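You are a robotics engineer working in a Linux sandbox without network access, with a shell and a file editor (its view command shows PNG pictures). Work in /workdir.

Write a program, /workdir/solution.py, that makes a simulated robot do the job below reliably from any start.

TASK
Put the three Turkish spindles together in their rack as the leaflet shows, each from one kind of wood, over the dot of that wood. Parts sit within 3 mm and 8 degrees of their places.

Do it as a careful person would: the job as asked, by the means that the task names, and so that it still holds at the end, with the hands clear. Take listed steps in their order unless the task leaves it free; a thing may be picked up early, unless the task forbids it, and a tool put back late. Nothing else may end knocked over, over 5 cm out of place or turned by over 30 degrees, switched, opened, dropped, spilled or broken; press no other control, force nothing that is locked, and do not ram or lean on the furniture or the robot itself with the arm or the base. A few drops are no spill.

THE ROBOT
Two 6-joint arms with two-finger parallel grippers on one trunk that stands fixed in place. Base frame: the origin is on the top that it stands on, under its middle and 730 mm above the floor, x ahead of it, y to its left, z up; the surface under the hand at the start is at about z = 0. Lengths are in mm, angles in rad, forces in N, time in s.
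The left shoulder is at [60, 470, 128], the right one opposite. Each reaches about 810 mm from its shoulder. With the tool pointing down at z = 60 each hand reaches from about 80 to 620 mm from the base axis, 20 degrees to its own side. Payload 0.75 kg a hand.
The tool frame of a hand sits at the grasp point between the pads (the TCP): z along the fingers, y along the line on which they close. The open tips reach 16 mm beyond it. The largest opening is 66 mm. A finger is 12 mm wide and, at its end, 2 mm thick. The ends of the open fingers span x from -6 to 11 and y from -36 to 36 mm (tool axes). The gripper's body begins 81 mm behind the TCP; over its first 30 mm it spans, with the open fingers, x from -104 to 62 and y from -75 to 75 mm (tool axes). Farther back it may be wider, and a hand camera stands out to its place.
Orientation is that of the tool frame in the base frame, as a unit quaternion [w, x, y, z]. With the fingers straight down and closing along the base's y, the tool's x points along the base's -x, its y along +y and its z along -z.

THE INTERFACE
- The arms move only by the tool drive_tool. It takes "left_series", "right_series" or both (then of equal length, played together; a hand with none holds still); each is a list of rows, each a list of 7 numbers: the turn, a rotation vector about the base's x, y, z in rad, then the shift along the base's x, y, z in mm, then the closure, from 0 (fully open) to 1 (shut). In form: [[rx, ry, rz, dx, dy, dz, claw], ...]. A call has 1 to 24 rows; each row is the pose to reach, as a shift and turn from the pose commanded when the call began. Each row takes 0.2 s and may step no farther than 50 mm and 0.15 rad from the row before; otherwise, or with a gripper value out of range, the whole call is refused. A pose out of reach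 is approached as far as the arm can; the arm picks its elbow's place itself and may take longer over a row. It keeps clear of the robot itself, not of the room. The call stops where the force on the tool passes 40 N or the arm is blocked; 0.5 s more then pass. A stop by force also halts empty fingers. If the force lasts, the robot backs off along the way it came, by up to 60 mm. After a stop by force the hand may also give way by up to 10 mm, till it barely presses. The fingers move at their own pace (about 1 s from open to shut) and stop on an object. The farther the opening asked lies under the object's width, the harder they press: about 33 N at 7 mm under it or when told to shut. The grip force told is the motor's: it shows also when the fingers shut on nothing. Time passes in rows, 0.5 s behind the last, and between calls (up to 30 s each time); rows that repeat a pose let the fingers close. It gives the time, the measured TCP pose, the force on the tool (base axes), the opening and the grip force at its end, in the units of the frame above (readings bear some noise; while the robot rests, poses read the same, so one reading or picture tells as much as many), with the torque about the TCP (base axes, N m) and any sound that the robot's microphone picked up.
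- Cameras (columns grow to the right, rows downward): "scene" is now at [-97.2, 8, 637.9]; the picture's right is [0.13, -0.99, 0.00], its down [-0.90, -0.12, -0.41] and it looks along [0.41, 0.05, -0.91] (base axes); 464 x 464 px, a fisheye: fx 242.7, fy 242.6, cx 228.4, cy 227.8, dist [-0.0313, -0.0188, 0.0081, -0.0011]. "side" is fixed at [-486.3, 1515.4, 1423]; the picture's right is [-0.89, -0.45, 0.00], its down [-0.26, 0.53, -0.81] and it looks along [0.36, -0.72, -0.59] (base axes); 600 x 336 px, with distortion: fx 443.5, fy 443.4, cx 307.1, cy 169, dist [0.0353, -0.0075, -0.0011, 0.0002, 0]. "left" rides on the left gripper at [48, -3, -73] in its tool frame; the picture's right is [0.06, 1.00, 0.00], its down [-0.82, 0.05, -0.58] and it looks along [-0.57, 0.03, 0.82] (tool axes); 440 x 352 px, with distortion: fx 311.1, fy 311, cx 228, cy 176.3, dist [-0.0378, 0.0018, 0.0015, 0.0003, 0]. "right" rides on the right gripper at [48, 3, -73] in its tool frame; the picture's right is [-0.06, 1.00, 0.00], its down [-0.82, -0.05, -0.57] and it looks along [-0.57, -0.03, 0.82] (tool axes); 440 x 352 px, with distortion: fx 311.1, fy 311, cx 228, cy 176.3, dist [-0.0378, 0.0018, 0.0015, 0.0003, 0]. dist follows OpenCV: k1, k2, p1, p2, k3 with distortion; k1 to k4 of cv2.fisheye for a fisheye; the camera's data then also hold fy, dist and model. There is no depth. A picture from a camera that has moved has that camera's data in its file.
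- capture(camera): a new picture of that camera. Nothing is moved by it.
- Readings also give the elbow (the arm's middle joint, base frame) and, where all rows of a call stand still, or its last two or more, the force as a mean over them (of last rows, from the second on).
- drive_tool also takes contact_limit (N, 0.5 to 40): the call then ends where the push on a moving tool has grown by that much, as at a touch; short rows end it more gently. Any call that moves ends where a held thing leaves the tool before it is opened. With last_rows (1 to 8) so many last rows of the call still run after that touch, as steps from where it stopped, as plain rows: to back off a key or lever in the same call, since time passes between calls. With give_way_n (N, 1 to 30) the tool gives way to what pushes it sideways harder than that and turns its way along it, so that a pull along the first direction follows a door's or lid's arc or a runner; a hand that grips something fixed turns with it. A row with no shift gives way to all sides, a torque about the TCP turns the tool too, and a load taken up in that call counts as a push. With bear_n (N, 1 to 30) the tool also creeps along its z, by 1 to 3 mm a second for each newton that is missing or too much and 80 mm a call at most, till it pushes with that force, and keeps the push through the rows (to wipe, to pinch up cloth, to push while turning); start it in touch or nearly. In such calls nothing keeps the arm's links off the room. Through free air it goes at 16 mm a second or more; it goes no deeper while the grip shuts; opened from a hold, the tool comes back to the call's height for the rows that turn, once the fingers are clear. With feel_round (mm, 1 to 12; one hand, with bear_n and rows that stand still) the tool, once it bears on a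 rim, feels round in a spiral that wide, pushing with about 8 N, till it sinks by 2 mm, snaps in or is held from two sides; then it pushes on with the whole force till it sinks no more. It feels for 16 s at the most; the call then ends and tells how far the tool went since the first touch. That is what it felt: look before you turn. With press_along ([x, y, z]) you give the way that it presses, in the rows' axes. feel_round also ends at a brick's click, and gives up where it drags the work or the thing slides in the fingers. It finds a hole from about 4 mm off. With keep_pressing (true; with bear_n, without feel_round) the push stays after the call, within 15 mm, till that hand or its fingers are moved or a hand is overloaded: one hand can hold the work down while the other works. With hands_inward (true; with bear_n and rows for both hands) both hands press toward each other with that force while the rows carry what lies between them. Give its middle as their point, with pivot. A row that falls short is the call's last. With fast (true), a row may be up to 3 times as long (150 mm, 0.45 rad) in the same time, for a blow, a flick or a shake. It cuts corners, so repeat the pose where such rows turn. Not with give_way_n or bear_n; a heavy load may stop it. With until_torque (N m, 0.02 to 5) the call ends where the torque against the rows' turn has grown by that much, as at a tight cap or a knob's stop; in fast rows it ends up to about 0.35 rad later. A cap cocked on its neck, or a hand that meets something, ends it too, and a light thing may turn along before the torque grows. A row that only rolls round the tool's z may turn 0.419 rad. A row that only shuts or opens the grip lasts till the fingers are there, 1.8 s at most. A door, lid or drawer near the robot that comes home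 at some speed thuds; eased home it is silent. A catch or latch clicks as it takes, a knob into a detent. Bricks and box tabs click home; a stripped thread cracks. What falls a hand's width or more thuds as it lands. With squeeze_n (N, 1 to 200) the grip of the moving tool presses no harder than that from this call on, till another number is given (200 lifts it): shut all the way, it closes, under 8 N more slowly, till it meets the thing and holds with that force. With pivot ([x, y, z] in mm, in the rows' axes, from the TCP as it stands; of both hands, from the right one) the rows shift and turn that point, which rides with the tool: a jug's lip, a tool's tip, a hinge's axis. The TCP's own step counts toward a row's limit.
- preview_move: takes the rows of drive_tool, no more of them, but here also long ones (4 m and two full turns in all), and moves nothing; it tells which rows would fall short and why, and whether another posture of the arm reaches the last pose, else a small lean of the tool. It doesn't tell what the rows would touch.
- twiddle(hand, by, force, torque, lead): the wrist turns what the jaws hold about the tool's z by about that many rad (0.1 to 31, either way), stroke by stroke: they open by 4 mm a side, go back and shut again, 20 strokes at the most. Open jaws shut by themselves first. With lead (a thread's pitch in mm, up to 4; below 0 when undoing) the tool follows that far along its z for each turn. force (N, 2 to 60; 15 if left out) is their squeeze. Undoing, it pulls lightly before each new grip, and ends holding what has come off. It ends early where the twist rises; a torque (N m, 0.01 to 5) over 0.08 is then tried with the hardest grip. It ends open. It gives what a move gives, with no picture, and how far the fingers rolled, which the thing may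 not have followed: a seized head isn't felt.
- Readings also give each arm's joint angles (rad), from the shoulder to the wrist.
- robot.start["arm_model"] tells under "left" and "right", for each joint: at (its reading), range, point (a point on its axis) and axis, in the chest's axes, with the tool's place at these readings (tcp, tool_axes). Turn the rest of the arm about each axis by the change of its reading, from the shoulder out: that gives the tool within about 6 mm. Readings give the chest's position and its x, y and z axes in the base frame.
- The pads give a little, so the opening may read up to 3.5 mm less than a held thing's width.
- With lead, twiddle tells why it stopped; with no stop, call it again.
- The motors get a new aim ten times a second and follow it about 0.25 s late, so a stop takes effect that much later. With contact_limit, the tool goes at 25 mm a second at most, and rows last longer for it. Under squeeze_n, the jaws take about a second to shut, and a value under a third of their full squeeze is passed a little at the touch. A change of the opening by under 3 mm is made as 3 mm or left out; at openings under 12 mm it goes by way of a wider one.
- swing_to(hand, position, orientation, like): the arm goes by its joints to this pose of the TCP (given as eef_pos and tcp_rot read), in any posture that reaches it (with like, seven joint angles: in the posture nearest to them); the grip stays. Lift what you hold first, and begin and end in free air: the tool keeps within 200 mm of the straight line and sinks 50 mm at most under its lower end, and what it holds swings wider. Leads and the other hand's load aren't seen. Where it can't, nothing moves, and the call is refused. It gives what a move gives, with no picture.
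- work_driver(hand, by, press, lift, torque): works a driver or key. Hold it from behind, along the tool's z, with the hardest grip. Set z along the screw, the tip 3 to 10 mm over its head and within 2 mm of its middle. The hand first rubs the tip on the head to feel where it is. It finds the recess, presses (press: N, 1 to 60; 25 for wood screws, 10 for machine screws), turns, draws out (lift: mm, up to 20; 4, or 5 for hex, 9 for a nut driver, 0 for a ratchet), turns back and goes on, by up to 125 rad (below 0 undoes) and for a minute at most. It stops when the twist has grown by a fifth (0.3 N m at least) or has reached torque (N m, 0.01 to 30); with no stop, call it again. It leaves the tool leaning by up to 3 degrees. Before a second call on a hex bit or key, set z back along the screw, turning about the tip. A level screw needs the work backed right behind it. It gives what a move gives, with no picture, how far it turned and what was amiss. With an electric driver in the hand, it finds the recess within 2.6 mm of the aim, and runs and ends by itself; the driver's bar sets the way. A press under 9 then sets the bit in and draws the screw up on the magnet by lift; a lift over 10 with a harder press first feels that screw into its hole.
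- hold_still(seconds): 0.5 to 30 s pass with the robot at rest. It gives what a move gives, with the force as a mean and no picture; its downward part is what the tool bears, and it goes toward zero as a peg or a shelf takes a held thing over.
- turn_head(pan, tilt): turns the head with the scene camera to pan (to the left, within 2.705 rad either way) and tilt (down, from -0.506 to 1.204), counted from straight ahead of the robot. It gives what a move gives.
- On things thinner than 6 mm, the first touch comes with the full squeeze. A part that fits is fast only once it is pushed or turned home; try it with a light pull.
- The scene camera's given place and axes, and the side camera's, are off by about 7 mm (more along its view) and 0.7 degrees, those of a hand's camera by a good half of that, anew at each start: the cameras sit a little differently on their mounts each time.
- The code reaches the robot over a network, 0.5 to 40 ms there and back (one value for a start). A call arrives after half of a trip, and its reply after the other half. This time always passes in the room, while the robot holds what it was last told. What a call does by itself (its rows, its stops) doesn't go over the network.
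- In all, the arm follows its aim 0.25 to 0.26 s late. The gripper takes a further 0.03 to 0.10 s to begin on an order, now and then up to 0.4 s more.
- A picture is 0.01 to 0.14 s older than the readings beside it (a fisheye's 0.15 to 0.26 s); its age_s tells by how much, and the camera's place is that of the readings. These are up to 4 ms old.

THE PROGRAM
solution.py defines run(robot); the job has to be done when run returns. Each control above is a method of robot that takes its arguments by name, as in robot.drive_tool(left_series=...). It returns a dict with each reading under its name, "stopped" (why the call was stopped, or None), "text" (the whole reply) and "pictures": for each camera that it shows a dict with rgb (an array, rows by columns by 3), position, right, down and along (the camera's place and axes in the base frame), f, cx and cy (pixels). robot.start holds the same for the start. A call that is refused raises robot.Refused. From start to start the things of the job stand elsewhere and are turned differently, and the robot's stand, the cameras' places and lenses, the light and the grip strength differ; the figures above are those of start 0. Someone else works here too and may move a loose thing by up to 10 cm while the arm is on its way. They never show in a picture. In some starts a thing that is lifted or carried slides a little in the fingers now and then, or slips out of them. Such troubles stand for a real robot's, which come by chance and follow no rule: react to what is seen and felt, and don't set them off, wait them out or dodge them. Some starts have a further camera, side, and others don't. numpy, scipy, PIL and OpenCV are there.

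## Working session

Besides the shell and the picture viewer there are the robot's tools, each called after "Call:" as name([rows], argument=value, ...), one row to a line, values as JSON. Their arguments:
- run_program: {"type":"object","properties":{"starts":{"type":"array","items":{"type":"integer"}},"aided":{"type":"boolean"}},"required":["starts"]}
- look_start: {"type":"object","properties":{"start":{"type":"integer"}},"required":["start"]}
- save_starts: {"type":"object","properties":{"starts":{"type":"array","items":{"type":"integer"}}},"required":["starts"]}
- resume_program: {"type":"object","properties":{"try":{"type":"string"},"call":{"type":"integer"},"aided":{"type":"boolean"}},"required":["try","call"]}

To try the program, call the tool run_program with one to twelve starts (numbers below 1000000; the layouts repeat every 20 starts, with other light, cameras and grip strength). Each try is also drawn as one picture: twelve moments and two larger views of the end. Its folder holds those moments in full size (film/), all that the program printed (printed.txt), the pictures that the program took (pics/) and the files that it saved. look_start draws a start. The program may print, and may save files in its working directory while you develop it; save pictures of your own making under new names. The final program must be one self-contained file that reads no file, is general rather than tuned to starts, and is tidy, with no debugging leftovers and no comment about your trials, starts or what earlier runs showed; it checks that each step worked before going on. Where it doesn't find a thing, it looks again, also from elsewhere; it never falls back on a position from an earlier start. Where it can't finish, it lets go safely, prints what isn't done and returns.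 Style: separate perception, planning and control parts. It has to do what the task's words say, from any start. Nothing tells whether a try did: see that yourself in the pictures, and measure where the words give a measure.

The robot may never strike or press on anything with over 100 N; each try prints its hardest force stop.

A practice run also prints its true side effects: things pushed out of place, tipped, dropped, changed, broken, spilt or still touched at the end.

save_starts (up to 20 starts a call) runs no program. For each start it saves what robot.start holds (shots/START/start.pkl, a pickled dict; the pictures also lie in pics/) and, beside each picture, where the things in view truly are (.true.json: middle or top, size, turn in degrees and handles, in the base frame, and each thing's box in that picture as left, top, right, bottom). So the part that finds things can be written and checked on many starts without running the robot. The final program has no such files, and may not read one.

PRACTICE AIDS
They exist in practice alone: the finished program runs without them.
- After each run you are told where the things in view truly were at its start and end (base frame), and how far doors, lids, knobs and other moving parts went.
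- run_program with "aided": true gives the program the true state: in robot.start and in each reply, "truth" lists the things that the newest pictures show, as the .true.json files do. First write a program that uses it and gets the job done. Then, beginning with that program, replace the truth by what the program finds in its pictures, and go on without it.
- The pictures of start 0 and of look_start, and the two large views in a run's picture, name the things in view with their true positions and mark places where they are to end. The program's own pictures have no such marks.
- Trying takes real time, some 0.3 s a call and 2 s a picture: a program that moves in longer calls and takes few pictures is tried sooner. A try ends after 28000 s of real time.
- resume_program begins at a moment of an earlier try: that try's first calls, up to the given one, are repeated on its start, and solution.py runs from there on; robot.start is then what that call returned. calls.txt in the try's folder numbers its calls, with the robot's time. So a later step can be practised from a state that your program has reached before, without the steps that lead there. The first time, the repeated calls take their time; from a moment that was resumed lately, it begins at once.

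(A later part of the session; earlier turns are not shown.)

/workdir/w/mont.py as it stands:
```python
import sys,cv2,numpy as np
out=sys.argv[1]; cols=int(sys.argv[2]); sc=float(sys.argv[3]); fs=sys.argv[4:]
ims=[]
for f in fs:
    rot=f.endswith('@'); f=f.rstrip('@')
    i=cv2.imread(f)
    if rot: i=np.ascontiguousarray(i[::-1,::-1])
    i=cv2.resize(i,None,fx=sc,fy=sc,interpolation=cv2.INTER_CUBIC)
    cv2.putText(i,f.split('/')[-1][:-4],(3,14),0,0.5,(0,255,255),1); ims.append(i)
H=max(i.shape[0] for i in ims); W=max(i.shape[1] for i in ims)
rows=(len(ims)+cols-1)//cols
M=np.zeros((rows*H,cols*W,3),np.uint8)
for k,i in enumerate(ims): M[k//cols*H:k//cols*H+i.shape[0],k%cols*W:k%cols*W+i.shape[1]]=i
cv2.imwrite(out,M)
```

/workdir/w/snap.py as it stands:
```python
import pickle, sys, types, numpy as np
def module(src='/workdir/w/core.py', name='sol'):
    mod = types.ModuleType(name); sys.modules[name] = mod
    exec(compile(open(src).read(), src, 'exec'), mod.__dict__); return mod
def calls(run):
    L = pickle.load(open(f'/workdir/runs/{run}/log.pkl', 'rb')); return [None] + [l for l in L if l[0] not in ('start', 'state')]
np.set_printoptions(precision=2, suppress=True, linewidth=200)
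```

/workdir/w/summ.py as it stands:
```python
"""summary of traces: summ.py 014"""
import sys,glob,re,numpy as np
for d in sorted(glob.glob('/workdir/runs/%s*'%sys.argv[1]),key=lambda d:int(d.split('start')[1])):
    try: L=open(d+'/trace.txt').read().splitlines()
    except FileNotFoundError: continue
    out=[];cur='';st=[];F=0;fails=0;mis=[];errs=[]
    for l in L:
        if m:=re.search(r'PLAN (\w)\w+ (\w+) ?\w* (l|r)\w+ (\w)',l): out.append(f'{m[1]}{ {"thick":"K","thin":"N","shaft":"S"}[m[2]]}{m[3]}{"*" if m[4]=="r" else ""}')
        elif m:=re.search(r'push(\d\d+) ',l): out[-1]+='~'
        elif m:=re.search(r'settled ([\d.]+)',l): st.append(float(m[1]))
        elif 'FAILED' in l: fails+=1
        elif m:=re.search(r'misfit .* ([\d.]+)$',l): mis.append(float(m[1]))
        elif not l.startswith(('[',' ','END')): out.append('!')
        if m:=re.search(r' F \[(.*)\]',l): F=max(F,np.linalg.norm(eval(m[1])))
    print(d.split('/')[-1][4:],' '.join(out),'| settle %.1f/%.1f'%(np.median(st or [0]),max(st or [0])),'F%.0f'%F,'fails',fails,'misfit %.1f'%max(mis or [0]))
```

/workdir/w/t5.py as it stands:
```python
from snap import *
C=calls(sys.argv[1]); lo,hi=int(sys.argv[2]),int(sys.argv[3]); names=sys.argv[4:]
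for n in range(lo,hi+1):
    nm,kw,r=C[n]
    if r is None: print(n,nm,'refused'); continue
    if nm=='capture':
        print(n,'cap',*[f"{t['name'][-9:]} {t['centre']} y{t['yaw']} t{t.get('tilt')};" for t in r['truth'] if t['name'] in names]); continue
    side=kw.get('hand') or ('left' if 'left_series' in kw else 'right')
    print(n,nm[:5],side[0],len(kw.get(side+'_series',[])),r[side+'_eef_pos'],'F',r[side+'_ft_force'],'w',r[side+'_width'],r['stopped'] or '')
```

Call:
run_program(starts=[100,101,102,103,104,106,107,108,109,110,111,112], aided=true)

```text
start 100: the program ran to its end; ended at 956 s after 678 calls; force stops 0; side effects: none; picture: runs/015_start100/film.png
truly, at the start (base frame, mm): walnut thick arm middle [320.0, 277.0, 19.0], turned 84.0 degrees; walnut thin arm middle [275.0, -310.0, 19.0], turned -90.0 degrees; walnut shaft middle [406.0, -264.0, 72.0], turned -90.0 degrees; padauk thick arm middle [431.0, 74.0, 19.0], turned -131.0 degrees; padauk thin arm middle [275.0, -210.0, 19.0], turned -90.0 degrees; padauk shaft middle [404.0, -324.0, 72.0], turned -90.0 degrees; maple thick arm middle [195.0, 140.0, 19.0], turned 18.0 degrees; maple thin arm middle [275.0, -260.0, 19.0], turned -90.0 degrees; maple shaft middle [406.0, -204.0, 72.0], turned -90.0 degrees; spindle rack middle [315.0, 20.0, 68.0], turned -90.0 degrees; spindle rack kit board middle [335.0, 20.0, 27.0], turned -90.0 degrees; spindle rack leaflet middle [621.0, 20.0, 213.0], turned -90.0 degrees
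truly, at the end (base frame, mm): walnut thick arm middle [315.0, 132.0, 125.0], turned -90.0 degrees; walnut thin arm middle [315.0, 132.0, 125.0], turned -89.0 degrees; walnut shaft middle [315.0, 132.0, 106.0], turned -140.0 degrees; padauk thick arm middle [315.0, 20.0, 125.0], turned -90.0 degrees; padauk thin arm middle [315.0, 20.0, 125.0], turned -90.0 degrees; padauk shaft middle [315.0, 20.0, 106.0], turned -41.0 degrees; maple thick arm middle [315.0, -92.0, 125.0], turned 90.0 degrees; maple thin arm middle [316.0, -91.0, 125.0], turned -90.0 degrees; maple shaft middle [315.0, -91.0, 106.0], turned -150.0 degrees
END 678 t=956 cpu 136 wall 1447 {'swing_to': 255, 'turn_head': 1, 'capture': 93, 'drive_tool': 669}

start 101: the program ran to its end; ended at 1068 s after 747 calls; force stops 0; side effects: none; picture: runs/015_start101/film.png
truly, at the start (base frame, mm): walnut thick arm middle [184.0, 293.0, 19.0], turned 48.0 degrees; walnut thin arm middle [275.0, -310.0, 19.0], turned -90.0 degrees; walnut shaft middle [406.0, -264.0, 72.0], turned -90.0 degrees; padauk thick arm middle [171.0, 192.0, 19.0], turned 137.0 degrees; padauk thin arm middle [275.0, -210.0, 19.0], turned -90.0 degrees; padauk shaft middle [404.0, -324.0, 72.0], turned -90.0 degrees; maple thick arm middle [438.0, 173.0, 19.0], turned 130.0 degrees; maple thin arm middle [275.0, -260.0, 19.0], turned -90.0 degrees; maple shaft middle [406.0, -204.0, 72.0], turned -90.0 degrees; spindle rack middle [315.0, 20.0, 68.0], turned -90.0 degrees; spindle rack kit board middle [335.0, 20.0, 27.0], turned -90.0 degrees; spindle rack leaflet middle [621.0, 20.0, 213.0], turned -90.0 degrees
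truly, at the end (base frame, mm): walnut thick arm middle [315.0, 132.0, 125.0], turned 90.0 degrees; walnut thin arm middle [136.0, 72.0, 4.0], turned 179.0 degrees; walnut shaft middle [406.0, -264.0, 72.0], turned -90.0 degrees; padauk thick arm middle [315.0, 20.0, 125.0], turned 90.0 degrees; padauk thin arm middle [315.0, 20.0, 125.0], turned -90.0 degrees; padauk shaft middle [315.0, 20.0, 106.0], turned -24.0 degrees; maple thick arm middle [315.0, -92.0, 125.0], turned 90.0 degrees; maple thin arm middle [315.0, -92.0, 125.0], turned -90.0 degrees; maple shaft middle [316.0, -91.0, 106.0], turned -121.0 degrees
walnut thin arm where it lies.
Note: no hand can take the walnut thin arm where it lies.
Note: no hand can take the walnut thin arm where it lies.
Note: no hand can take the walnut thin arm where it lies.
Note: no hand can take the walnut thin arm where it lies.
Note: no hand can take the walnut thin arm where it lies.
Note: no hand can take the walnut thin arm where it lies.
Note: no hand can take the walnut thin arm where it lies.
Note: no hand can take the walnut thin arm where it lies.
Note: the maple thin arm has slid in the fingers.
Not done: the walnut spindle, from its thick arm on.
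END 747 t=1068 cpu 173 wall 1541 {'swing_to': 305, 'turn_head': 1, 'capture': 110, 'drive_tool': 619}

start 102: the program ran to its end; ended at 938 s after 640 calls; force stops 0; side effects: none; picture: runs/015_start102/film.png
truly, at the start (base frame, mm): walnut thick arm middle [485.0, 65.0, 19.0], turned 78.0 degrees; walnut thin arm middle [275.0, -360.0, 19.0], turned -90.0 degrees; walnut shaft middle [406.0, -314.0, 72.0], turned -90.0 degrees; padauk thick arm middle [284.0, 328.0, 19.0], turned -65.0 degrees; padauk thin arm middle [275.0, -260.0, 19.0], turned -90.0 degrees; padauk shaft middle [404.0, -374.0, 72.0], turned -90.0 degrees; maple thick arm middle [200.0, 173.0, 19.0], turned -107.0 degrees; maple thin arm middle [275.0, -310.0, 19.0], turned -90.0 degrees; maple shaft middle [406.0, -254.0, 72.0], turned -90.0 degrees; spindle rack middle [315.0, -30.0, 68.0], turned -90.0 degrees; spindle rack kit board middle [335.0, -30.0, 27.0], turned -90.0 degrees; spindle rack leaflet middle [621.0, -30.0, 213.0], turned -90.0 degrees
truly, at the end (base frame, mm): walnut thick arm middle [316.0, 82.0, 125.0], turned 90.0 degrees; walnut thin arm middle [136.0, 71.0, 4.0], turned -180.0 degrees; walnut shaft middle [406.0, -314.0, 72.0], turned -90.0 degrees; padauk thick arm middle [315.0, -30.0, 125.0], turned 90.0 degrees; padauk thin arm middle [315.0, -30.0, 125.0], turned -90.0 degrees; padauk shaft middle [315.0, -30.0, 106.0], turned 70.0 degrees; maple thick arm middle [315.0, -142.0, 125.0], turned -90.0 degrees; maple thin arm middle [315.0, -142.0, 125.0], turned -91.0 degrees; maple shaft middle [315.0, -141.0, 106.0], turned 112.0 degrees
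 take the walnut thin arm where it lies.
Note: no hand can take the walnut thin arm where it lies.
Note: no hand can take the walnut thin arm where it lies.
Note: no hand can take the walnut thin arm where it lies.
Note: no hand can take the walnut thin arm where it lies.
Note: no hand can take the walnut thin arm where it lies.
Note: no hand can take the walnut thin arm where it lies.
Note: no hand can take the walnut thin arm where it lies.
Note: no hand can take the walnut thin arm where it lies.
Note: the maple thick arm does not go in.
Not done: the walnut spindle, from its thick arm on.
END 640 t=938 cpu 153 wall 1388 {'swing_to': 286, 'turn_head': 1, 'capture': 90, 'drive_tool': 542}

start 103: the program ran to its end; ended at 1116 s after 753 calls; force stops 0; side effects: none; picture: runs/015_start103/film.png
truly, at the start (base frame, mm): walnut thick arm middle [292.0, 307.0, 19.0], turned -73.0 degrees; walnut thin arm middle [275.0, -410.0, 19.0], turned -90.0 degrees; walnut shaft middle [406.0, -364.0, 72.0], turned -90.0 degrees; padauk thick arm middle [396.0, 251.0, 19.0], turned 78.0 degrees; padauk thin arm middle [275.0, -310.0, 19.0], turned -90.0 degrees; padauk shaft middle [404.0, -424.0, 72.0], turned -90.0 degrees; maple thick arm middle [197.0, 245.0, 19.0], turned -50.0 degrees; maple thin arm middle [275.0, -360.0, 19.0], turned -90.0 degrees; maple shaft middle [406.0, -304.0, 72.0], turned -90.0 degrees; spindle rack middle [315.0, -80.0, 68.0], turned -90.0 degrees; spindle rack kit board middle [335.0, -80.0, 27.0], turned -90.0 degrees; spindle rack leaflet middle [621.0, -80.0, 213.0], turned -90.0 degrees
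truly, at the end (base frame, mm): walnut thick arm middle [315.0, 32.0, 125.0], turned 90.0 degrees; walnut thin arm middle [315.0, 32.0, 125.0], turned -90.0 degrees; walnut shaft middle [315.0, 32.0, 106.0], turned -90.0 degrees; padauk thick arm middle [316.0, -80.0, 125.0], turned 90.0 degrees; padauk thin arm middle [315.0, -80.0, 125.0], turned -90.0 degrees; padauk shaft middle [316.0, -79.0, 106.0], turned -50.0 degrees; maple thick arm middle [316.0, -192.0, 125.0], turned -90.0 degrees; maple thin arm middle [316.0, -192.0, 125.0], turned -90.0 degrees; maple shaft middle [316.0, -192.0, 106.0], turned -156.0 degrees; spindle rack middle [315.0, -80.0, 68.0], turned -90.0 degrees
END 753 t=1116 cpu 148 wall 1644 {'swing_to': 269, 'turn_head': 1, 'capture': 97, 'drive_tool': 805}

start 104: the program ran to its end; ended at 1116 s after 770 calls; force stops 0; side effects: none; picture: runs/015_start104/film.png
truly, at the start (base frame, mm): walnut thick arm middle [152.0, 172.0, 11.0], turned 93.0 degrees; walnut thin arm middle [275.0, -310.0, 19.0], turned -90.0 degrees; walnut shaft middle [406.0, -264.0, 72.0], turned -90.0 degrees; padauk thick arm middle [466.0, 157.0, 19.0], turned -131.0 degrees; padauk thin arm middle [275.0, -210.0, 19.0], turned -90.0 degrees; padauk shaft middle [404.0, -324.0, 72.0], turned -90.0 degrees; maple thick arm middle [489.0, 299.0, 19.0], turned 121.0 degrees; maple thin arm middle [275.0, -260.0, 19.0], turned -90.0 degrees; maple shaft middle [406.0, -204.0, 72.0], turned -90.0 degrees; spindle rack middle [315.0, 20.0, 68.0], turned -90.0 degrees; spindle rack kit board middle [335.0, 20.0, 27.0], turned -90.0 degrees; spindle rack leaflet middle [621.0, 20.0, 213.0], turned -90.0 degrees
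truly, at the end (base frame, mm): walnut thick arm middle [315.0, 132.0, 125.0], turned 90.0 degrees; walnut thin arm middle [314.0, 132.0, 125.0], turned -90.0 degrees; walnut shaft middle [315.0, 131.0, 106.0], turned -140.0 degrees; padauk thick arm middle [315.0, 20.0, 125.0], turned 90.0 degrees; padauk thin arm middle [315.0, 20.0, 125.0], turned -90.0 degrees; padauk shaft middle [316.0, 20.0, 106.0], turned -52.0 degrees; maple thick arm middle [315.0, -92.0, 125.0], turned 90.0 degrees; maple thin arm middle [315.0, -91.0, 125.0], turned -90.0 degrees; maple shaft middle [314.0, -91.0, 106.0], turned -79.0 degrees
END 770 t=1116 cpu 172 wall 1622 {'swing_to': 325, 'turn_head': 1, 'capture': 107, 'drive_tool': 697}

start 106: the program ran to its end; ended at 907 s after 656 calls; force stops 0; side effects: none; picture: runs/015_start106/film.png
truly, at the start (base frame, mm): walnut thick arm middle [173.0, 132.0, 19.0], turned 98.0 degrees; walnut thin arm middle [275.0, -310.0, 19.0], turned -90.0 degrees; walnut shaft middle [406.0, -264.0, 72.0], turned -90.0 degrees; padauk thick arm middle [433.0, 210.0, 19.0], turned 35.0 degrees; padauk thin arm middle [275.0, -210.0, 19.0], turned -90.0 degrees; padauk shaft middle [404.0, -324.0, 72.0], turned -90.0 degrees; maple thick arm middle [286.0, 364.0, 19.0], turned 156.0 degrees; maple thin arm middle [275.0, -260.0, 19.0], turned -90.0 degrees; maple shaft middle [406.0, -204.0, 72.0], turned -90.0 degrees; spindle rack middle [315.0, 20.0, 68.0], turned -90.0 degrees; spindle rack kit board middle [335.0, 20.0, 27.0], turned -90.0 degrees; spindle rack leaflet middle [621.0, 20.0, 213.0], turned -90.0 degrees
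truly, at the end (base frame, mm): walnut thick arm middle [315.0, 132.0, 125.0], turned 90.0 degrees; walnut thin arm middle [315.0, 132.0, 125.0], turned -91.0 degrees; walnut shaft middle [315.0, 133.0, 106.0], turned -139.0 degrees; padauk thick arm middle [315.0, 20.0, 125.0], turned -90.0 degrees; padauk thin arm middle [315.0, 20.0, 125.0], turned -90.0 degrees; padauk shaft middle [316.0, 20.0, 106.0], turned -41.0 degrees; maple thick arm middle [315.0, -92.0, 125.0], turned 90.0 degrees; maple thin arm middle [315.0, -91.0, 125.0], turned -90.0 degrees; maple shaft middle [314.0, -91.0, 106.0], turned -80.0 degrees
END 656 t=907 cpu 132 wall 1375 {'swing_to': 250, 'turn_head': 1, 'capture': 86, 'drive_tool': 613}

start 107: the program ran to its end; ended at 1149 s after 785 calls; force stops 0; side effects: none; picture: runs/015_start107/film.png
truly, at the start (base frame, mm): walnut thick arm middle [187.0, 312.0, 19.0], turned 123.0 degrees; walnut thin arm middle [275.0, -310.0, 19.0], turned -90.0 degrees; walnut shaft middle [406.0, -264.0, 72.0], turned -90.0 degrees; padauk thick arm middle [530.0, 358.0, 11.0], turned 91.0 degrees; padauk thin arm middle [275.0, -210.0, 19.0], turned -90.0 degrees; padauk shaft middle [404.0, -324.0, 72.0], turned -90.0 degrees; maple thick arm middle [183.0, 179.0, 19.0], turned -53.0 degrees; maple thin arm middle [275.0, -260.0, 19.0], turned -90.0 degrees; maple shaft middle [406.0, -204.0, 72.0], turned -90.0 degrees; spindle rack middle [315.0, 20.0, 68.0], turned -90.0 degrees; spindle rack kit board middle [335.0, 20.0, 27.0], turned -90.0 degrees; spindle rack leaflet middle [621.0, 20.0, 213.0], turned -90.0 degrees
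truly, at the end (base frame, mm): walnut thick arm middle [315.0, 132.0, 125.0], turned 90.0 degrees; walnut thin arm middle [315.0, 131.0, 125.0], turned -90.0 degrees; walnut shaft middle [315.0, 131.0, 106.0], turned -137.0 degrees; padauk thick arm middle [315.0, 20.0, 125.0], turned -90.0 degrees; padauk thin arm middle [315.0, 20.0, 125.0], turned -90.0 degrees; padauk shaft middle [315.0, 19.0, 106.0], turned -41.0 degrees; maple thick arm middle [315.0, -92.0, 125.0], turned -90.0 degrees; maple thin arm middle [316.0, -92.0, 125.0], turned -90.0 degrees; maple shaft middle [316.0, -92.0, 106.0], turned 133.0 degrees
END 785 t=1149 cpu 170 wall 1703 {'swing_to': 303, 'turn_head': 1, 'capture': 109, 'drive_tool': 796}

start 108: the program ran to its end; ended at 972 s after 690 calls; force stops 0; side effects: none; picture: runs/015_start108/film.png
truly, at the start (base frame, mm): walnut thick arm middle [430.0, 91.0, 19.0], turned -109.0 degrees; walnut thin arm middle [275.0, -310.0, 19.0], turned -90.0 degrees; walnut shaft middle [406.0, -264.0, 72.0], turned -90.0 degrees; padauk thick arm middle [465.0, 272.0, 19.0], turned 166.0 degrees; padauk thin arm middle [275.0, -210.0, 19.0], turned -90.0 degrees; padauk shaft middle [404.0, -324.0, 72.0], turned -90.0 degrees; maple thick arm middle [192.0, 318.0, 19.0], turned -21.0 degrees; maple thin arm middle [275.0, -260.0, 19.0], turned -90.0 degrees; maple shaft middle [406.0, -204.0, 72.0], turned -90.0 degrees; spindle rack middle [315.0, 20.0, 68.0], turned -90.0 degrees; spindle rack kit board middle [335.0, 20.0, 27.0], turned -90.0 degrees; spindle rack leaflet middle [621.0, 20.0, 213.0], turned -90.0 degrees
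truly, at the end (base frame, mm): walnut thick arm middle [315.0, 132.0, 125.0], turned 90.0 degrees; walnut thin arm middle [315.0, 132.0, 125.0], turned -91.0 degrees; walnut shaft middle [316.0, 132.0, 106.0], turned -140.0 degrees; padauk thick arm middle [315.0, 20.0, 125.0], turned 90.0 degrees; padauk thin arm middle [315.0, 20.0, 125.0], turned -88.0 degrees; padauk shaft middle [315.0, 21.0, 106.0], turned -42.0 degrees; maple thick arm middle [315.0, -92.0, 125.0], turned -90.0 degrees; maple thin arm middle [315.0, -92.0, 125.0], turned -90.0 degrees; maple shaft middle [315.0, -91.0, 106.0], turned -79.0 degrees
Note: the padauk thin arm has slid in the fingers.
END 690 t=972 cpu 135 wall 1467 {'swing_to': 265, 'turn_head': 1, 'capture': 90, 'drive_tool': 678}

start 109: the program ran to its end; ended at 1135 s after 809 calls; force stops 0; side effects: none; picture: runs/015_start109/film.png
truly, at the start (base frame, mm): walnut thick arm middle [496.0, 16.0, 19.0], turned -80.0 degrees; walnut thin arm middle [275.0, -410.0, 19.0], turned -90.0 degrees; walnut shaft middle [406.0, -364.0, 72.0], turned -90.0 degrees; padauk thick arm middle [293.0, 260.0, 19.0], turned 86.0 degrees; padauk thin arm middle [275.0, -310.0, 19.0], turned -90.0 degrees; padauk shaft middle [404.0, -424.0, 72.0], turned -90.0 degrees; maple thick arm middle [515.0, 231.0, 17.0], turned 142.0 degrees; maple thin arm middle [275.0, -360.0, 19.0], turned -90.0 degrees; maple shaft middle [406.0, -304.0, 72.0], turned -90.0 degrees; spindle rack middle [315.0, -80.0, 68.0], turned -90.0 degrees; spindle rack kit board middle [335.0, -80.0, 27.0], turned -90.0 degrees; spindle rack leaflet middle [621.0, -80.0, 213.0], turned -90.0 degrees
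truly, at the end (base frame, mm): walnut thick arm middle [315.0, 32.0, 125.0], turned 90.0 degrees; walnut thin arm middle [315.0, 32.0, 125.0], turned -90.0 degrees; walnut shaft middle [315.0, 31.0, 106.0], turned -79.0 degrees; padauk thick arm middle [315.0, -80.0, 125.0], turned 90.0 degrees; padauk thin arm middle [315.0, -80.0, 125.0], turned -90.0 degrees; padauk shaft middle [316.0, -80.0, 106.0], turned -70.0 degrees; maple thick arm middle [315.0, -192.0, 125.0], turned 90.0 degrees; maple thin arm middle [315.0, -192.0, 125.0], turned -90.0 degrees; maple shaft middle [315.0, -191.0, 106.0], turned -18.0 degrees; spindle rack middle [315.0, -80.0, 68.0], turned -90.0 degrees
Note: the left arm was stopped: stopped in row 5 (left hand): the held thing left the tool; the commanded pose is now the measured one.
Note: the walnut thick arm slipped from the fingers.
Note: the maple thick arm has been moved.
Note: the maple thick arm is not where it was.
END 809 t=1135 cpu 173 wall 1598 {'swing_to': 329, 'turn_head': 1, 'capture': 110, 'drive_tool': 662}

start 110: the program ran to its end; ended at 853 s after 584 calls; force stops 0; side effects: none; picture: runs/015_start110/film.png
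truly, at the start (base frame, mm): walnut thick arm middle [232.0, 301.0, 19.0], turned 108.0 degrees; walnut thin arm middle [275.0, -310.0, 19.0], turned -90.0 degrees; walnut shaft middle [406.0, -264.0, 72.0], turned -90.0 degrees; padauk thick arm middle [181.0, 101.0, 19.0], turned 163.0 degrees; padauk thin arm middle [275.0, -210.0, 19.0], turned -90.0 degrees; padauk shaft middle [404.0, -324.0, 72.0], turned -90.0 degrees; maple thick arm middle [447.0, 176.0, 19.0], turned -176.0 degrees; maple thin arm middle [275.0, -260.0, 19.0], turned -90.0 degrees; maple shaft middle [406.0, -204.0, 72.0], turned -90.0 degrees; spindle rack middle [315.0, 20.0, 68.0], turned -90.0 degrees; spindle rack kit board middle [335.0, 20.0, 27.0], turned -90.0 degrees; spindle rack leaflet middle [621.0, 20.0, 213.0], turned -90.0 degrees
truly, at the end (base frame, mm): walnut thick arm middle [315.0, 133.0, 125.0], turned 90.0 degrees; walnut thin arm middle [112.0, -155.0, 4.0], turned 179.0 degrees; walnut shaft middle [406.0, -264.0, 72.0], turned -90.0 degrees; padauk thick arm middle [315.0, 20.0, 125.0], turned 90.0 degrees; padauk thin arm middle [315.0, 20.0, 125.0], turned -90.0 degrees; padauk shaft middle [315.0, 20.0, 106.0], turned -40.0 degrees; maple thick arm middle [315.0, -91.0, 125.0], turned 90.0 degrees; maple thin arm middle [315.0, -91.0, 125.0], turned -90.0 degrees; maple shaft middle [316.0, -91.0, 106.0], turned -118.0 degrees
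take the walnut thin arm where it lies.
Note: no hand can take the walnut thin arm where it lies.
Note: no hand can take the walnut thin arm where it lies.
Note: no hand can take the walnut thin arm where it lies.
Note: no hand can take the walnut thin arm where it lies.
Note: no hand can take the walnut thin arm where it lies.
Note: no hand can take the walnut thin arm where it lies.
Note: no hand can take the walnut thin arm where it lies.
Note: the padauk thin arm has slid in the fingers.
Note: the maple thin arm has slid in the fingers.
Not done: the walnut spindle, from its thick arm on.
END 584 t=853 cpu 146 wall 1275 {'swing_to': 242, 'turn_head': 1, 'capture': 77, 'drive_tool': 500}

start 111: the program ran to its end; ended at 1173 s after 840 calls; force stops 0; side effects: none; picture: runs/015_start111/film.png
truly, at the start (base frame, mm): walnut thick arm middle [471.0, 154.0, 19.0], turned -176.0 degrees; walnut thin arm middle [275.0, -310.0, 19.0], turned -90.0 degrees; walnut shaft middle [406.0, -264.0, 72.0], turned -90.0 degrees; padauk thick arm middle [259.0, 381.0, 19.0], turned 71.0 degrees; padauk thin arm middle [275.0, -210.0, 19.0], turned -90.0 degrees; padauk shaft middle [404.0, -324.0, 72.0], turned -90.0 degrees; maple thick arm middle [486.0, 369.0, 19.0], turned -33.0 degrees; maple thin arm middle [275.0, -260.0, 19.0], turned -90.0 degrees; maple shaft middle [406.0, -204.0, 72.0], turned -90.0 degrees; spindle rack middle [315.0, 20.0, 68.0], turned -90.0 degrees; spindle rack kit board middle [335.0, 20.0, 27.0], turned -90.0 degrees; spindle rack leaflet middle [621.0, 20.0, 213.0], turned -90.0 degrees
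truly, at the end (base frame, mm): walnut thick arm middle [315.0, 132.0, 125.0], turned 90.0 degrees; walnut thin arm middle [315.0, 132.0, 125.0], turned -90.0 degrees; walnut shaft middle [315.0, 132.0, 106.0], turned -144.0 degrees; padauk thick arm middle [315.0, 20.0, 125.0], turned -90.0 degrees; padauk thin arm middle [315.0, 20.0, 125.0], turned -90.0 degrees; padauk shaft middle [316.0, 20.0, 106.0], turned -30.0 degrees; maple thick arm middle [315.0, -92.0, 125.0], turned -90.0 degrees; maple thin arm middle [315.0, -92.0, 125.0], turned -90.0 degrees; maple shaft middle [314.0, -91.0, 106.0], turned -80.0 degrees
END 840 t=1173 cpu 146 wall 1655 {'swing_to': 298, 'turn_head': 1, 'capture': 111, 'drive_tool': 822}

start 112: the program ran to its end; ended at 1199 s after 840 calls; force stops 0; side effects: none; picture: runs/015_start112/film.png
truly, at the start (base frame, mm): walnut thick arm middle [212.0, 9.0, 19.0], turned -64.0 degrees; walnut thin arm middle [275.0, -310.0, 19.0], turned -90.0 degrees; walnut shaft middle [406.0, -264.0, 72.0], turned -90.0 degrees; padauk thick arm middle [182.0, 342.0, 19.0], turned 67.0 degrees; padauk thin arm middle [275.0, -210.0, 19.0], turned -90.0 degrees; padauk shaft middle [404.0, -324.0, 72.0], turned -90.0 degrees; maple thick arm middle [327.0, 296.0, 19.0], turned 147.0 degrees; maple thin arm middle [275.0, -260.0, 19.0], turned -90.0 degrees; maple shaft middle [406.0, -204.0, 72.0], turned -90.0 degrees; spindle rack middle [315.0, 20.0, 68.0], turned -90.0 degrees; spindle rack kit board middle [335.0, 20.0, 27.0], turned -90.0 degrees; spindle rack leaflet middle [621.0, 20.0, 213.0], turned -90.0 degrees
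truly, at the end (base frame, mm): walnut thick arm middle [315.0, 132.0, 125.0], turned -90.0 degrees; walnut thin arm middle [315.0, 132.0, 125.0], turned -90.0 degrees; walnut shaft middle [315.0, 132.0, 106.0], turned -138.0 degrees; padauk thick arm middle [315.0, 20.0, 125.0], turned -90.0 degrees; padauk thin arm middle [315.0, 20.0, 125.0], turned -91.0 degrees; padauk shaft middle [315.0, 20.0, 106.0], turned -31.0 degrees; maple thick arm middle [315.0, -92.0, 125.0], turned 90.0 degrees; maple thin arm middle [315.0, -92.0, 125.0], turned -90.0 degrees; maple shaft middle [316.0, -91.0, 106.0], turned -78.0 degrees
Note: the walnut thick arm has been moved.
Note: the walnut thick arm is not where it was.
Note: the walnut thin arm is not where it was.
Note: the walnut thin arm has slid in the fingers.
END 840 t=1199 cpu 199 wall 1715 {'swing_to': 370, 'turn_head': 1, 'capture': 118, 'drive_tool': 713}
```

```bash
cd /workdir/w; python summ.py 015
```

```text
start100 wKl~ wNr* wNl wSr~ pKl~ pNr pSr mKl* mKr~~~ mNr mSr | settle 0.7/2.0 F31 fails 0 misfit 1.7
start101 wKl !~ wNr* wNr* wNr* ! ! ! ! ! ! ! ! ! ! ! ! ! ! ! ! ! ! ! ! ! ! ! ! ! ! ! ! ! ! ! ! ! ! ! ! ! ! ! ! ! ! ! ! pKl~ pNr pSr mKl* mKr mNr ! mSr pSr pSr ! | settle 0.8/2.6 F30 fails 6 misfit 4.0
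start102 wKl* wKl wNr* wNr* ! ! ! ! ! ! ! ! ! ! ! ! ! ! ! ! ! ! ! ! ! ! ! ! ! ! ! ! ! ! ! ! ! ! ! ! ! ! ! ! ! ! ! pKl~ pNr pSr mKr~~~ ! mNr mSr ! | settle 0.9/4.3 F26 fails 5 misfit 1.5
start103 wKl~~ wNr wSr~ pKl* pKr pNr~~ pSr~~ mKl* mKr mNr~~~ mSr | settle 0.9/3.6 F27 fails 6 misfit 1.5
start104 wKl* wKl wNr* wNl wSr pKl pNr~~~~ pSr mKl* mKr mNr mSr~~ | settle 0.9/5.4 F25 fails 2 misfit 2.3
start106 wKl wNr* wNl wSr pKl~ pNr pSr mKl* mKr mNr~ mSr | settle 0.8/2.2 F28 fails 1 misfit 1.9
start107 wKl wNr* wNl wSr pKl* pKl pNr~ pNl pSr mKl* mKr~~~ mNr~~ mSr~~ | settle 0.9/2.5 F28 fails 3 misfit 2.6
start108 wKl wNr* wNl wSr pKl~~~ pNr !~~ pSr mKl* mKr mNr mSr | settle 0.8/2.0 F33 fails 2 misfit 2.2
start109 wKl* ! ! wKl* wKl~ wNr wSr pKl* pKr pNr pSr mKl* mKr ! ! mKr mNr mSr | settle 0.8/2.8 F24 fails 7 misfit 1.3
start110 wKl wNr* ! ! ! ! ! ! ! ! ! ! ! ! ! ! ! ! ! ! ! ! ! ! ! ! ! ! ! ! ! ! ! ! ! ! ! ! ! ! ! ! ! ! ! ! ! ! ! ! ! ! ! ! ! ! ! ! ! pKl pNr ! pSr~ mKl* mKr mNr ! mSr ! | settle 0.8/2.3 F27 fails 4 misfit 1.9
start111 wKl~ wNr* wNl wSr wSl pKl pNr pSr mKl* mKr~ mNr mSr wSl wSl | settle 0.8/2.8 F29 fails 3 misfit 4.0
start112 wKl ! ! wKl ! wNr* wNl ! wSr pKl pNr pSr mKl* mKr mNr~ mSr | settle 0.9/3.9 F30 fails 7 misfit 1.9
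```

```bash
cd /workdir/w; for s in 101 102 110; do grep -B4 -m1 "no hand" ../runs/015_start$s/trace.txt | grep obs | sed 's/ \+/ /g'; done; echo; for s in 101 111 104 107 108; do grep -B4 -E "misfit .* ([2-9])\.[0-9]+$" ../runs/015_start$s/trace.txt | grep -v "obs rack\|grip\|INSPECT\|push" | sed "s/ \+/ /g; s/^/$s /" | grep -v -e '--'; done; for s in 101 108 110 112; do grep -B7 "has slid" ../runs/015_start$s/trace.txt | grep "thin arm sup\|thin arm FAIL"| sed "s/ \+/ /g; s/^/$s /"; done
```

```text
[245] obs walnut thin arm sup 0.72 n 87 step 1.4 err [0.1 2.8 0.1] tilt 0/0
[248] obs walnut thin arm sup 0.80 n 117 step 1.6 err [ 0.1 3. -0.6] tilt 0/0
[256] obs rack sup 0.75 n 16 step 0.4 err [-1.5 2.1 -0.4] tilt 0/0
[256] obs walnut thin arm sup 0.75 n 87 step 1.4 err [-0.7 2.6 1. ] tilt 3/0
[259] obs walnut thin arm sup 0.84 n 117 step 2.0 err [-0.4 3.1 -0.4] tilt 1/0
[153] obs walnut thin arm sup 0.82 n 87 step 0.3 err [-0.3 4.9 -0.3] tilt 0/0
[157] obs walnut thin arm sup 0.82 n 117 step 1.4 err [-0.4 4.9 -0.6] tilt 0/0

101 [628] obs padauk shaft sup 0.71 n 19 step 1.3 err [-0.4 5.6 0.5] tilt 0/0
101 [631] obs padauk shaft sup 0.73 n 19 step 1.3 err [ 1.2 5.4 -1.4] tilt 1/0
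101 [631] misfit padauk shaft 4.00
111 [276] obs walnut shaft sup 0.70 n 19 step 2.4 err [-9.2 -3.9 -2.9] tilt 3/0
111 [278] obs walnut shaft sup 0.83 n 24 step 1.7 err [-10.9 -5.2 -1.3] tilt 0/0
111 [278] misfit walnut shaft 3.55
111 [724] obs walnut shaft sup 0.75 n 19 step 1.9 err [-7.4 -3.2 -2.4] tilt 3/0
111 [726] obs walnut shaft sup 0.83 n 24 step 1.9 err [-9.6 -4.7 -1.4] tilt 1/0
111 [726] misfit walnut shaft 4.03
104 [760] obs padauk shaft sup 0.75 n 19 step 1.6 err [12.2 -4.8 0.7] tilt 0/0
104 [764] obs padauk shaft sup 0.64 n 20 step 1.2 err [13.2 -6.3 0.6] tilt 0/0
104 [764] misfit padauk shaft 2.27
107 [435] obs padauk thin arm sup 0.86 n 54 step 1.9 err [ 5. 4.7 -0.2] tilt 0/0
107 [440] obs padauk thin arm sup 0.84 n 76 step 1.8 err [ 4.9 4.7 -0.3] tilt 0/0
107 [440] misfit padauk thin arm 2.60
108 [394] obs padauk thin arm sup 0.80 n 70 step 1.9 err [ 4.7 -0.5 -0. ] tilt 0/0
108 [399] obs padauk thin arm sup 0.85 n 77 step 1.9 err [ 4.5 -0.5 -0. ] tilt 0/0
108 [399] misfit padauk thin arm 2.19
101 [531] obs maple thin arm sup 0.79 n 100 step 1.6 err [3.7 4.6 0. ] tilt 0/0
101 [533] obs maple thin arm sup 0.78 n 100 step 1.3 err [ 3.8 4.6 -0.6] tilt 1/0
101 [537] obs maple thin arm sup 0.67 n 95 step 1.4 err [1.7 5.2 0.2] tilt 4/3
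108 [355] obs padauk thin arm sup 0.77 n 84 step 1.0 err [3.4 0.2 0.1] tilt 0/0
108 [357] obs padauk thin arm sup 0.79 n 84 step 1.0 err [ 3.5 -0.1 -0.6] tilt 0/0
108 [361] obs padauk thin arm sup 0.78 n 81 step 2.4 err [ 4.8 -0.4 -0.1] tilt 4/3
110 [240] obs padauk thin arm sup 0.77 n 80 step 0.8 err [ 0.2 6.6 -0.5] tilt 0/0
110 [244] obs padauk thin arm sup 0.73 n 78 step 2.3 err [-0.8 6.1 -0.3] tilt 4/4
110 [466] obs maple thin arm sup 0.73 n 85 step 0.7 err [-2.3 6. 0.6] tilt 0/0
110 [468] obs maple thin arm sup 0.80 n 96 step 1.7 err [-1.1 5.7 1.2] tilt 4/3
112 [301] obs walnut thin arm sup 0.78 n 80 step 0.9 err [-7.1 -1.1 0.1] tilt 1/0
112 [303] obs walnut thin arm sup 0.73 n 80 step 1.9 err [-7.3 -1.5 -0.3] tilt 1/0
112 [306] obs walnut thin arm sup 0.64 n 77 step 1.8 err [-3.7 -2.7 -0.5] tilt 4/3
```

```bash
cd /workdir/w; python t5.py 015_start110 236 244 'padauk thin arm' 'padauk thick arm'; python t5.py 015_start110 464 468 'maple thin arm' 'maple thick arm';  python t5.py 015_start108 355 361 'padauk thin arm' 'padauk thick arm'; python t5.py 015_start112 301 306 'walnut thin arm'
```

```text
236 drive r 1 [252.3, -213.2, 33.3] F [2.0, 2.1, -0.1] w 29.9 
237 drive r 6 [252.3, -213.0, 33.5] F [0.2, -2.8, 0.3] w 15.0 
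238 cap thick arm [315.0, 20.0, 125.0] y90.0 t0;  thin arm [275.0, -210.0, 19.0] y-90.0 t0;
239 drive r 6 [251.8, -213.6, 55.3] F [0.0, -0.3, -6.2] w 15.0 
240 cap thick arm [315.0, 20.0, 125.0] y90.0 t0;  thin arm [275.0, -211.0, 41.0] y-90.0 t0;
241 swing r 0 [252.0, -212.9, 196.3] F [5.9, 5.3, -3.5] w 15.0 
242 swing r 0 [207.7, -53.7, 393.4] F [-2.5, -15.2, -15.5] w 15.0 
243 swing r 0 [219.1, 17.1, 175.5] F [0.1, 2.6, 5.3] w 15.0 
244 cap thick arm [315.0, 20.0, 125.0] y90.0 t0;  thin arm [243.0, 20.0, 160.0] y-90.0 t4;
464 swing r 0 [214.8, -125.8, 293.3] F [-4.8, -11.5, -10.4] w 15.0 
465 swing r 0 [226.8, -94.7, 176.4] F [-3.3, -8.0, 0.7] w 15.0 
466 cap thick arm [315.0, -92.0, 125.0] y90.0 t0;  thin arm [246.0, -91.0, 165.0] y-90.0 t0;
467 drive r 11 [227.3, -96.1, 136.3] F [-4.1, -8.7, -5.4] w 15.0 
468 cap thick arm [315.0, -92.0, 125.0] y90.0 t0;  thin arm [246.0, -92.0, 122.0] y-90.0 t3;
355 cap thick arm [315.0, 20.0, 125.0] y90.0 t0;  thin arm [275.0, -209.0, 19.0] y-90.0 t0;
356 drive r 6 [250.6, -207.4, 57.9] F [-0.8, 2.7, -3.3] w 14.9 
357 cap thick arm [315.0, 20.0, 125.0] y90.0 t0;  thin arm [274.0, -209.0, 41.0] y-89.0 t0;
358 swing r 0 [250.4, -208.5, 200.1] F [4.7, 4.9, -3.7] w 14.9 
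359 swing r 0 [207.2, -51.9, 398.4] F [-1.9, -19.4, -19.2] w 14.9 
360 swing r 0 [220.5, 21.8, 184.1] F [-2.1, -5.0, 2.2] w 14.9 
361 cap thick arm [315.0, 20.0, 125.0] y90.0 t0;  thin arm [245.0, 22.0, 164.0] y-91.0 t3;
301 cap  thin arm [119.0, -148.0, 4.0] y-179.0 t0;
302 drive l 6 [126.1, -113.5, 40.1] F [2.0, -3.6, -3.3] w 14.9 
303 cap  thin arm [120.0, -148.0, 27.0] y-179.0 t0;
304 swing l 0 [268.0, 49.5, 249.9] F [7.2, -15.7, 4.4] w 14.9 
305 swing l 0 [222.8, 139.2, 178.1] F [5.4, -14.9, 1.4] w 14.9 
306 cap  thin arm [244.0, 131.0, 163.0] y-91.0 t3;
```

```bash
cd /workdir/w; grep -B8 "thin arm is not where" ../runs/015_start112/trace.txt | sed 's/ \+/ /g' | grep -v rack; grep "located walnut thin" ../runs/015_start112/trace.txt; grep -B12 "does not go in" ../runs/015_start102/trace.txt | sed 's/ \+/ /g' | grep -v rack; grep -B6 -A3 "slipped" ../runs/015_start109/trace.txt | sed 's/ \+/ /g' | cut -c1-100; grep "located walnut thick" ../runs/015_start109/trace.txt; R=../runs; python mont.py /tmp/a.png 2 0.8 $R/015_start111/o0276.jpg $R/015_start111/o0278.jpg $R/015_start101/o0628.jpg $R/015_start101/o0631.jpg
```

```text
[161] obs walnut thick arm sup 0.81 n 94 step 1.8 err [-4.8 -2.8 0. ] tilt 0/0
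[163] obs walnut thick arm sup 0.69 n 116 step 1.8 err [-4.8 -2.8 -0. ] tilt 0/0
[163] misfit walnut thick arm 0.44
[163] INSPECT walnut thin arm t=265 cpu=91
[165] obs walnut thin arm FAILED n 87
[168] obs walnut thin arm FAILED n 89
Note: the walnut thin arm is not where it was.
[73] located walnut thin arm [162. 462.   7.] up [-0.    1.    0.01] sup 0.69 n 60 err [-113.3  772.   -12.1] tilt 1/0
[236] located walnut thin arm [ 264. -313.   16.] up [-0. -0.  1.] sup 0.79 n 46 err [-11.3  -2.6  -3.3] tilt 0/0
[470] obs maple thick arm sup 0.71 n 111 step 0.5 err [-2.1 2.5 0.8] tilt 0/0
[475] settled 1.31
[476] obs maple thick arm sup 0.71 n 111 step 0.5 err [-2.2 1.8 0. ] tilt 0/0
[481] settled 0.68
[482] push miss [-0.7 -0.6 -0.8] [ 0. -4. -3.] F [-0.2, -1.3, 5.3]
[483] push miss [-0.2 -0.6 -2.3] [-1. 2. -6.] F [2.5, -0.9, 9.1]
[484] push miss [-0.4 -0.2 -3.1] [-4. 2. -5.] F [-0.2, -2.3, 9.7]
[485] push10 miss [-0.4 -0.3 -3.2] [-6. 5. -1.] F [7.3, 4.3, 3.0]
[486] push10 miss [-0.5 -0.6 -3.3] [-7. 6. 0.] F [9.8, 7.9, 3.8]
[487] push10 miss [-0.6 -0.3 -3.1] [-8. 5. -1.] F [10.5, 6.1, 5.0]
Note: the maple thick arm does not go in.
[121] PUT_DOWN left t=218 cpu=101
[125] obs walnut thick arm sup 0.82 n 120 step 4.6 err [13.3 -3.8 -0.4] tilt 11/11
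[125] obs rack sup 0.81 n 108 step 1.4 err [12.9 -4.7 -0.5] tilt 0/0
[126] STOPPED stopped in row 5 (left hand): the held thing left the tool; the commanded pose is now 
Note: the left arm was stopped: stopped in row 5 (left hand): the held thing left the tool; the comm
[128] grip 36.0 36.0
Note: the walnut thick arm slipped from the fingers.
[129] push miss [ 0.8 4.9 -5. ] [16. -0. -7.] F [-4.0, -13.1, -1.7]
[129] SEARCH t=229 cpu=102
[132] grip 66.0 66.0
[54] located walnut thick arm [511.  15.  15.] up [ 0. -0.  1.] sup 0.75 n 68 err [14.5 -0.6 -4.1] tilt 0/0
[133] located walnut thick arm [ 86. 126.   9.] up [ 0.  1. -0.] sup 0.79 n 89 err [12.7 -4.9 -2.4] tilt 0/90
```

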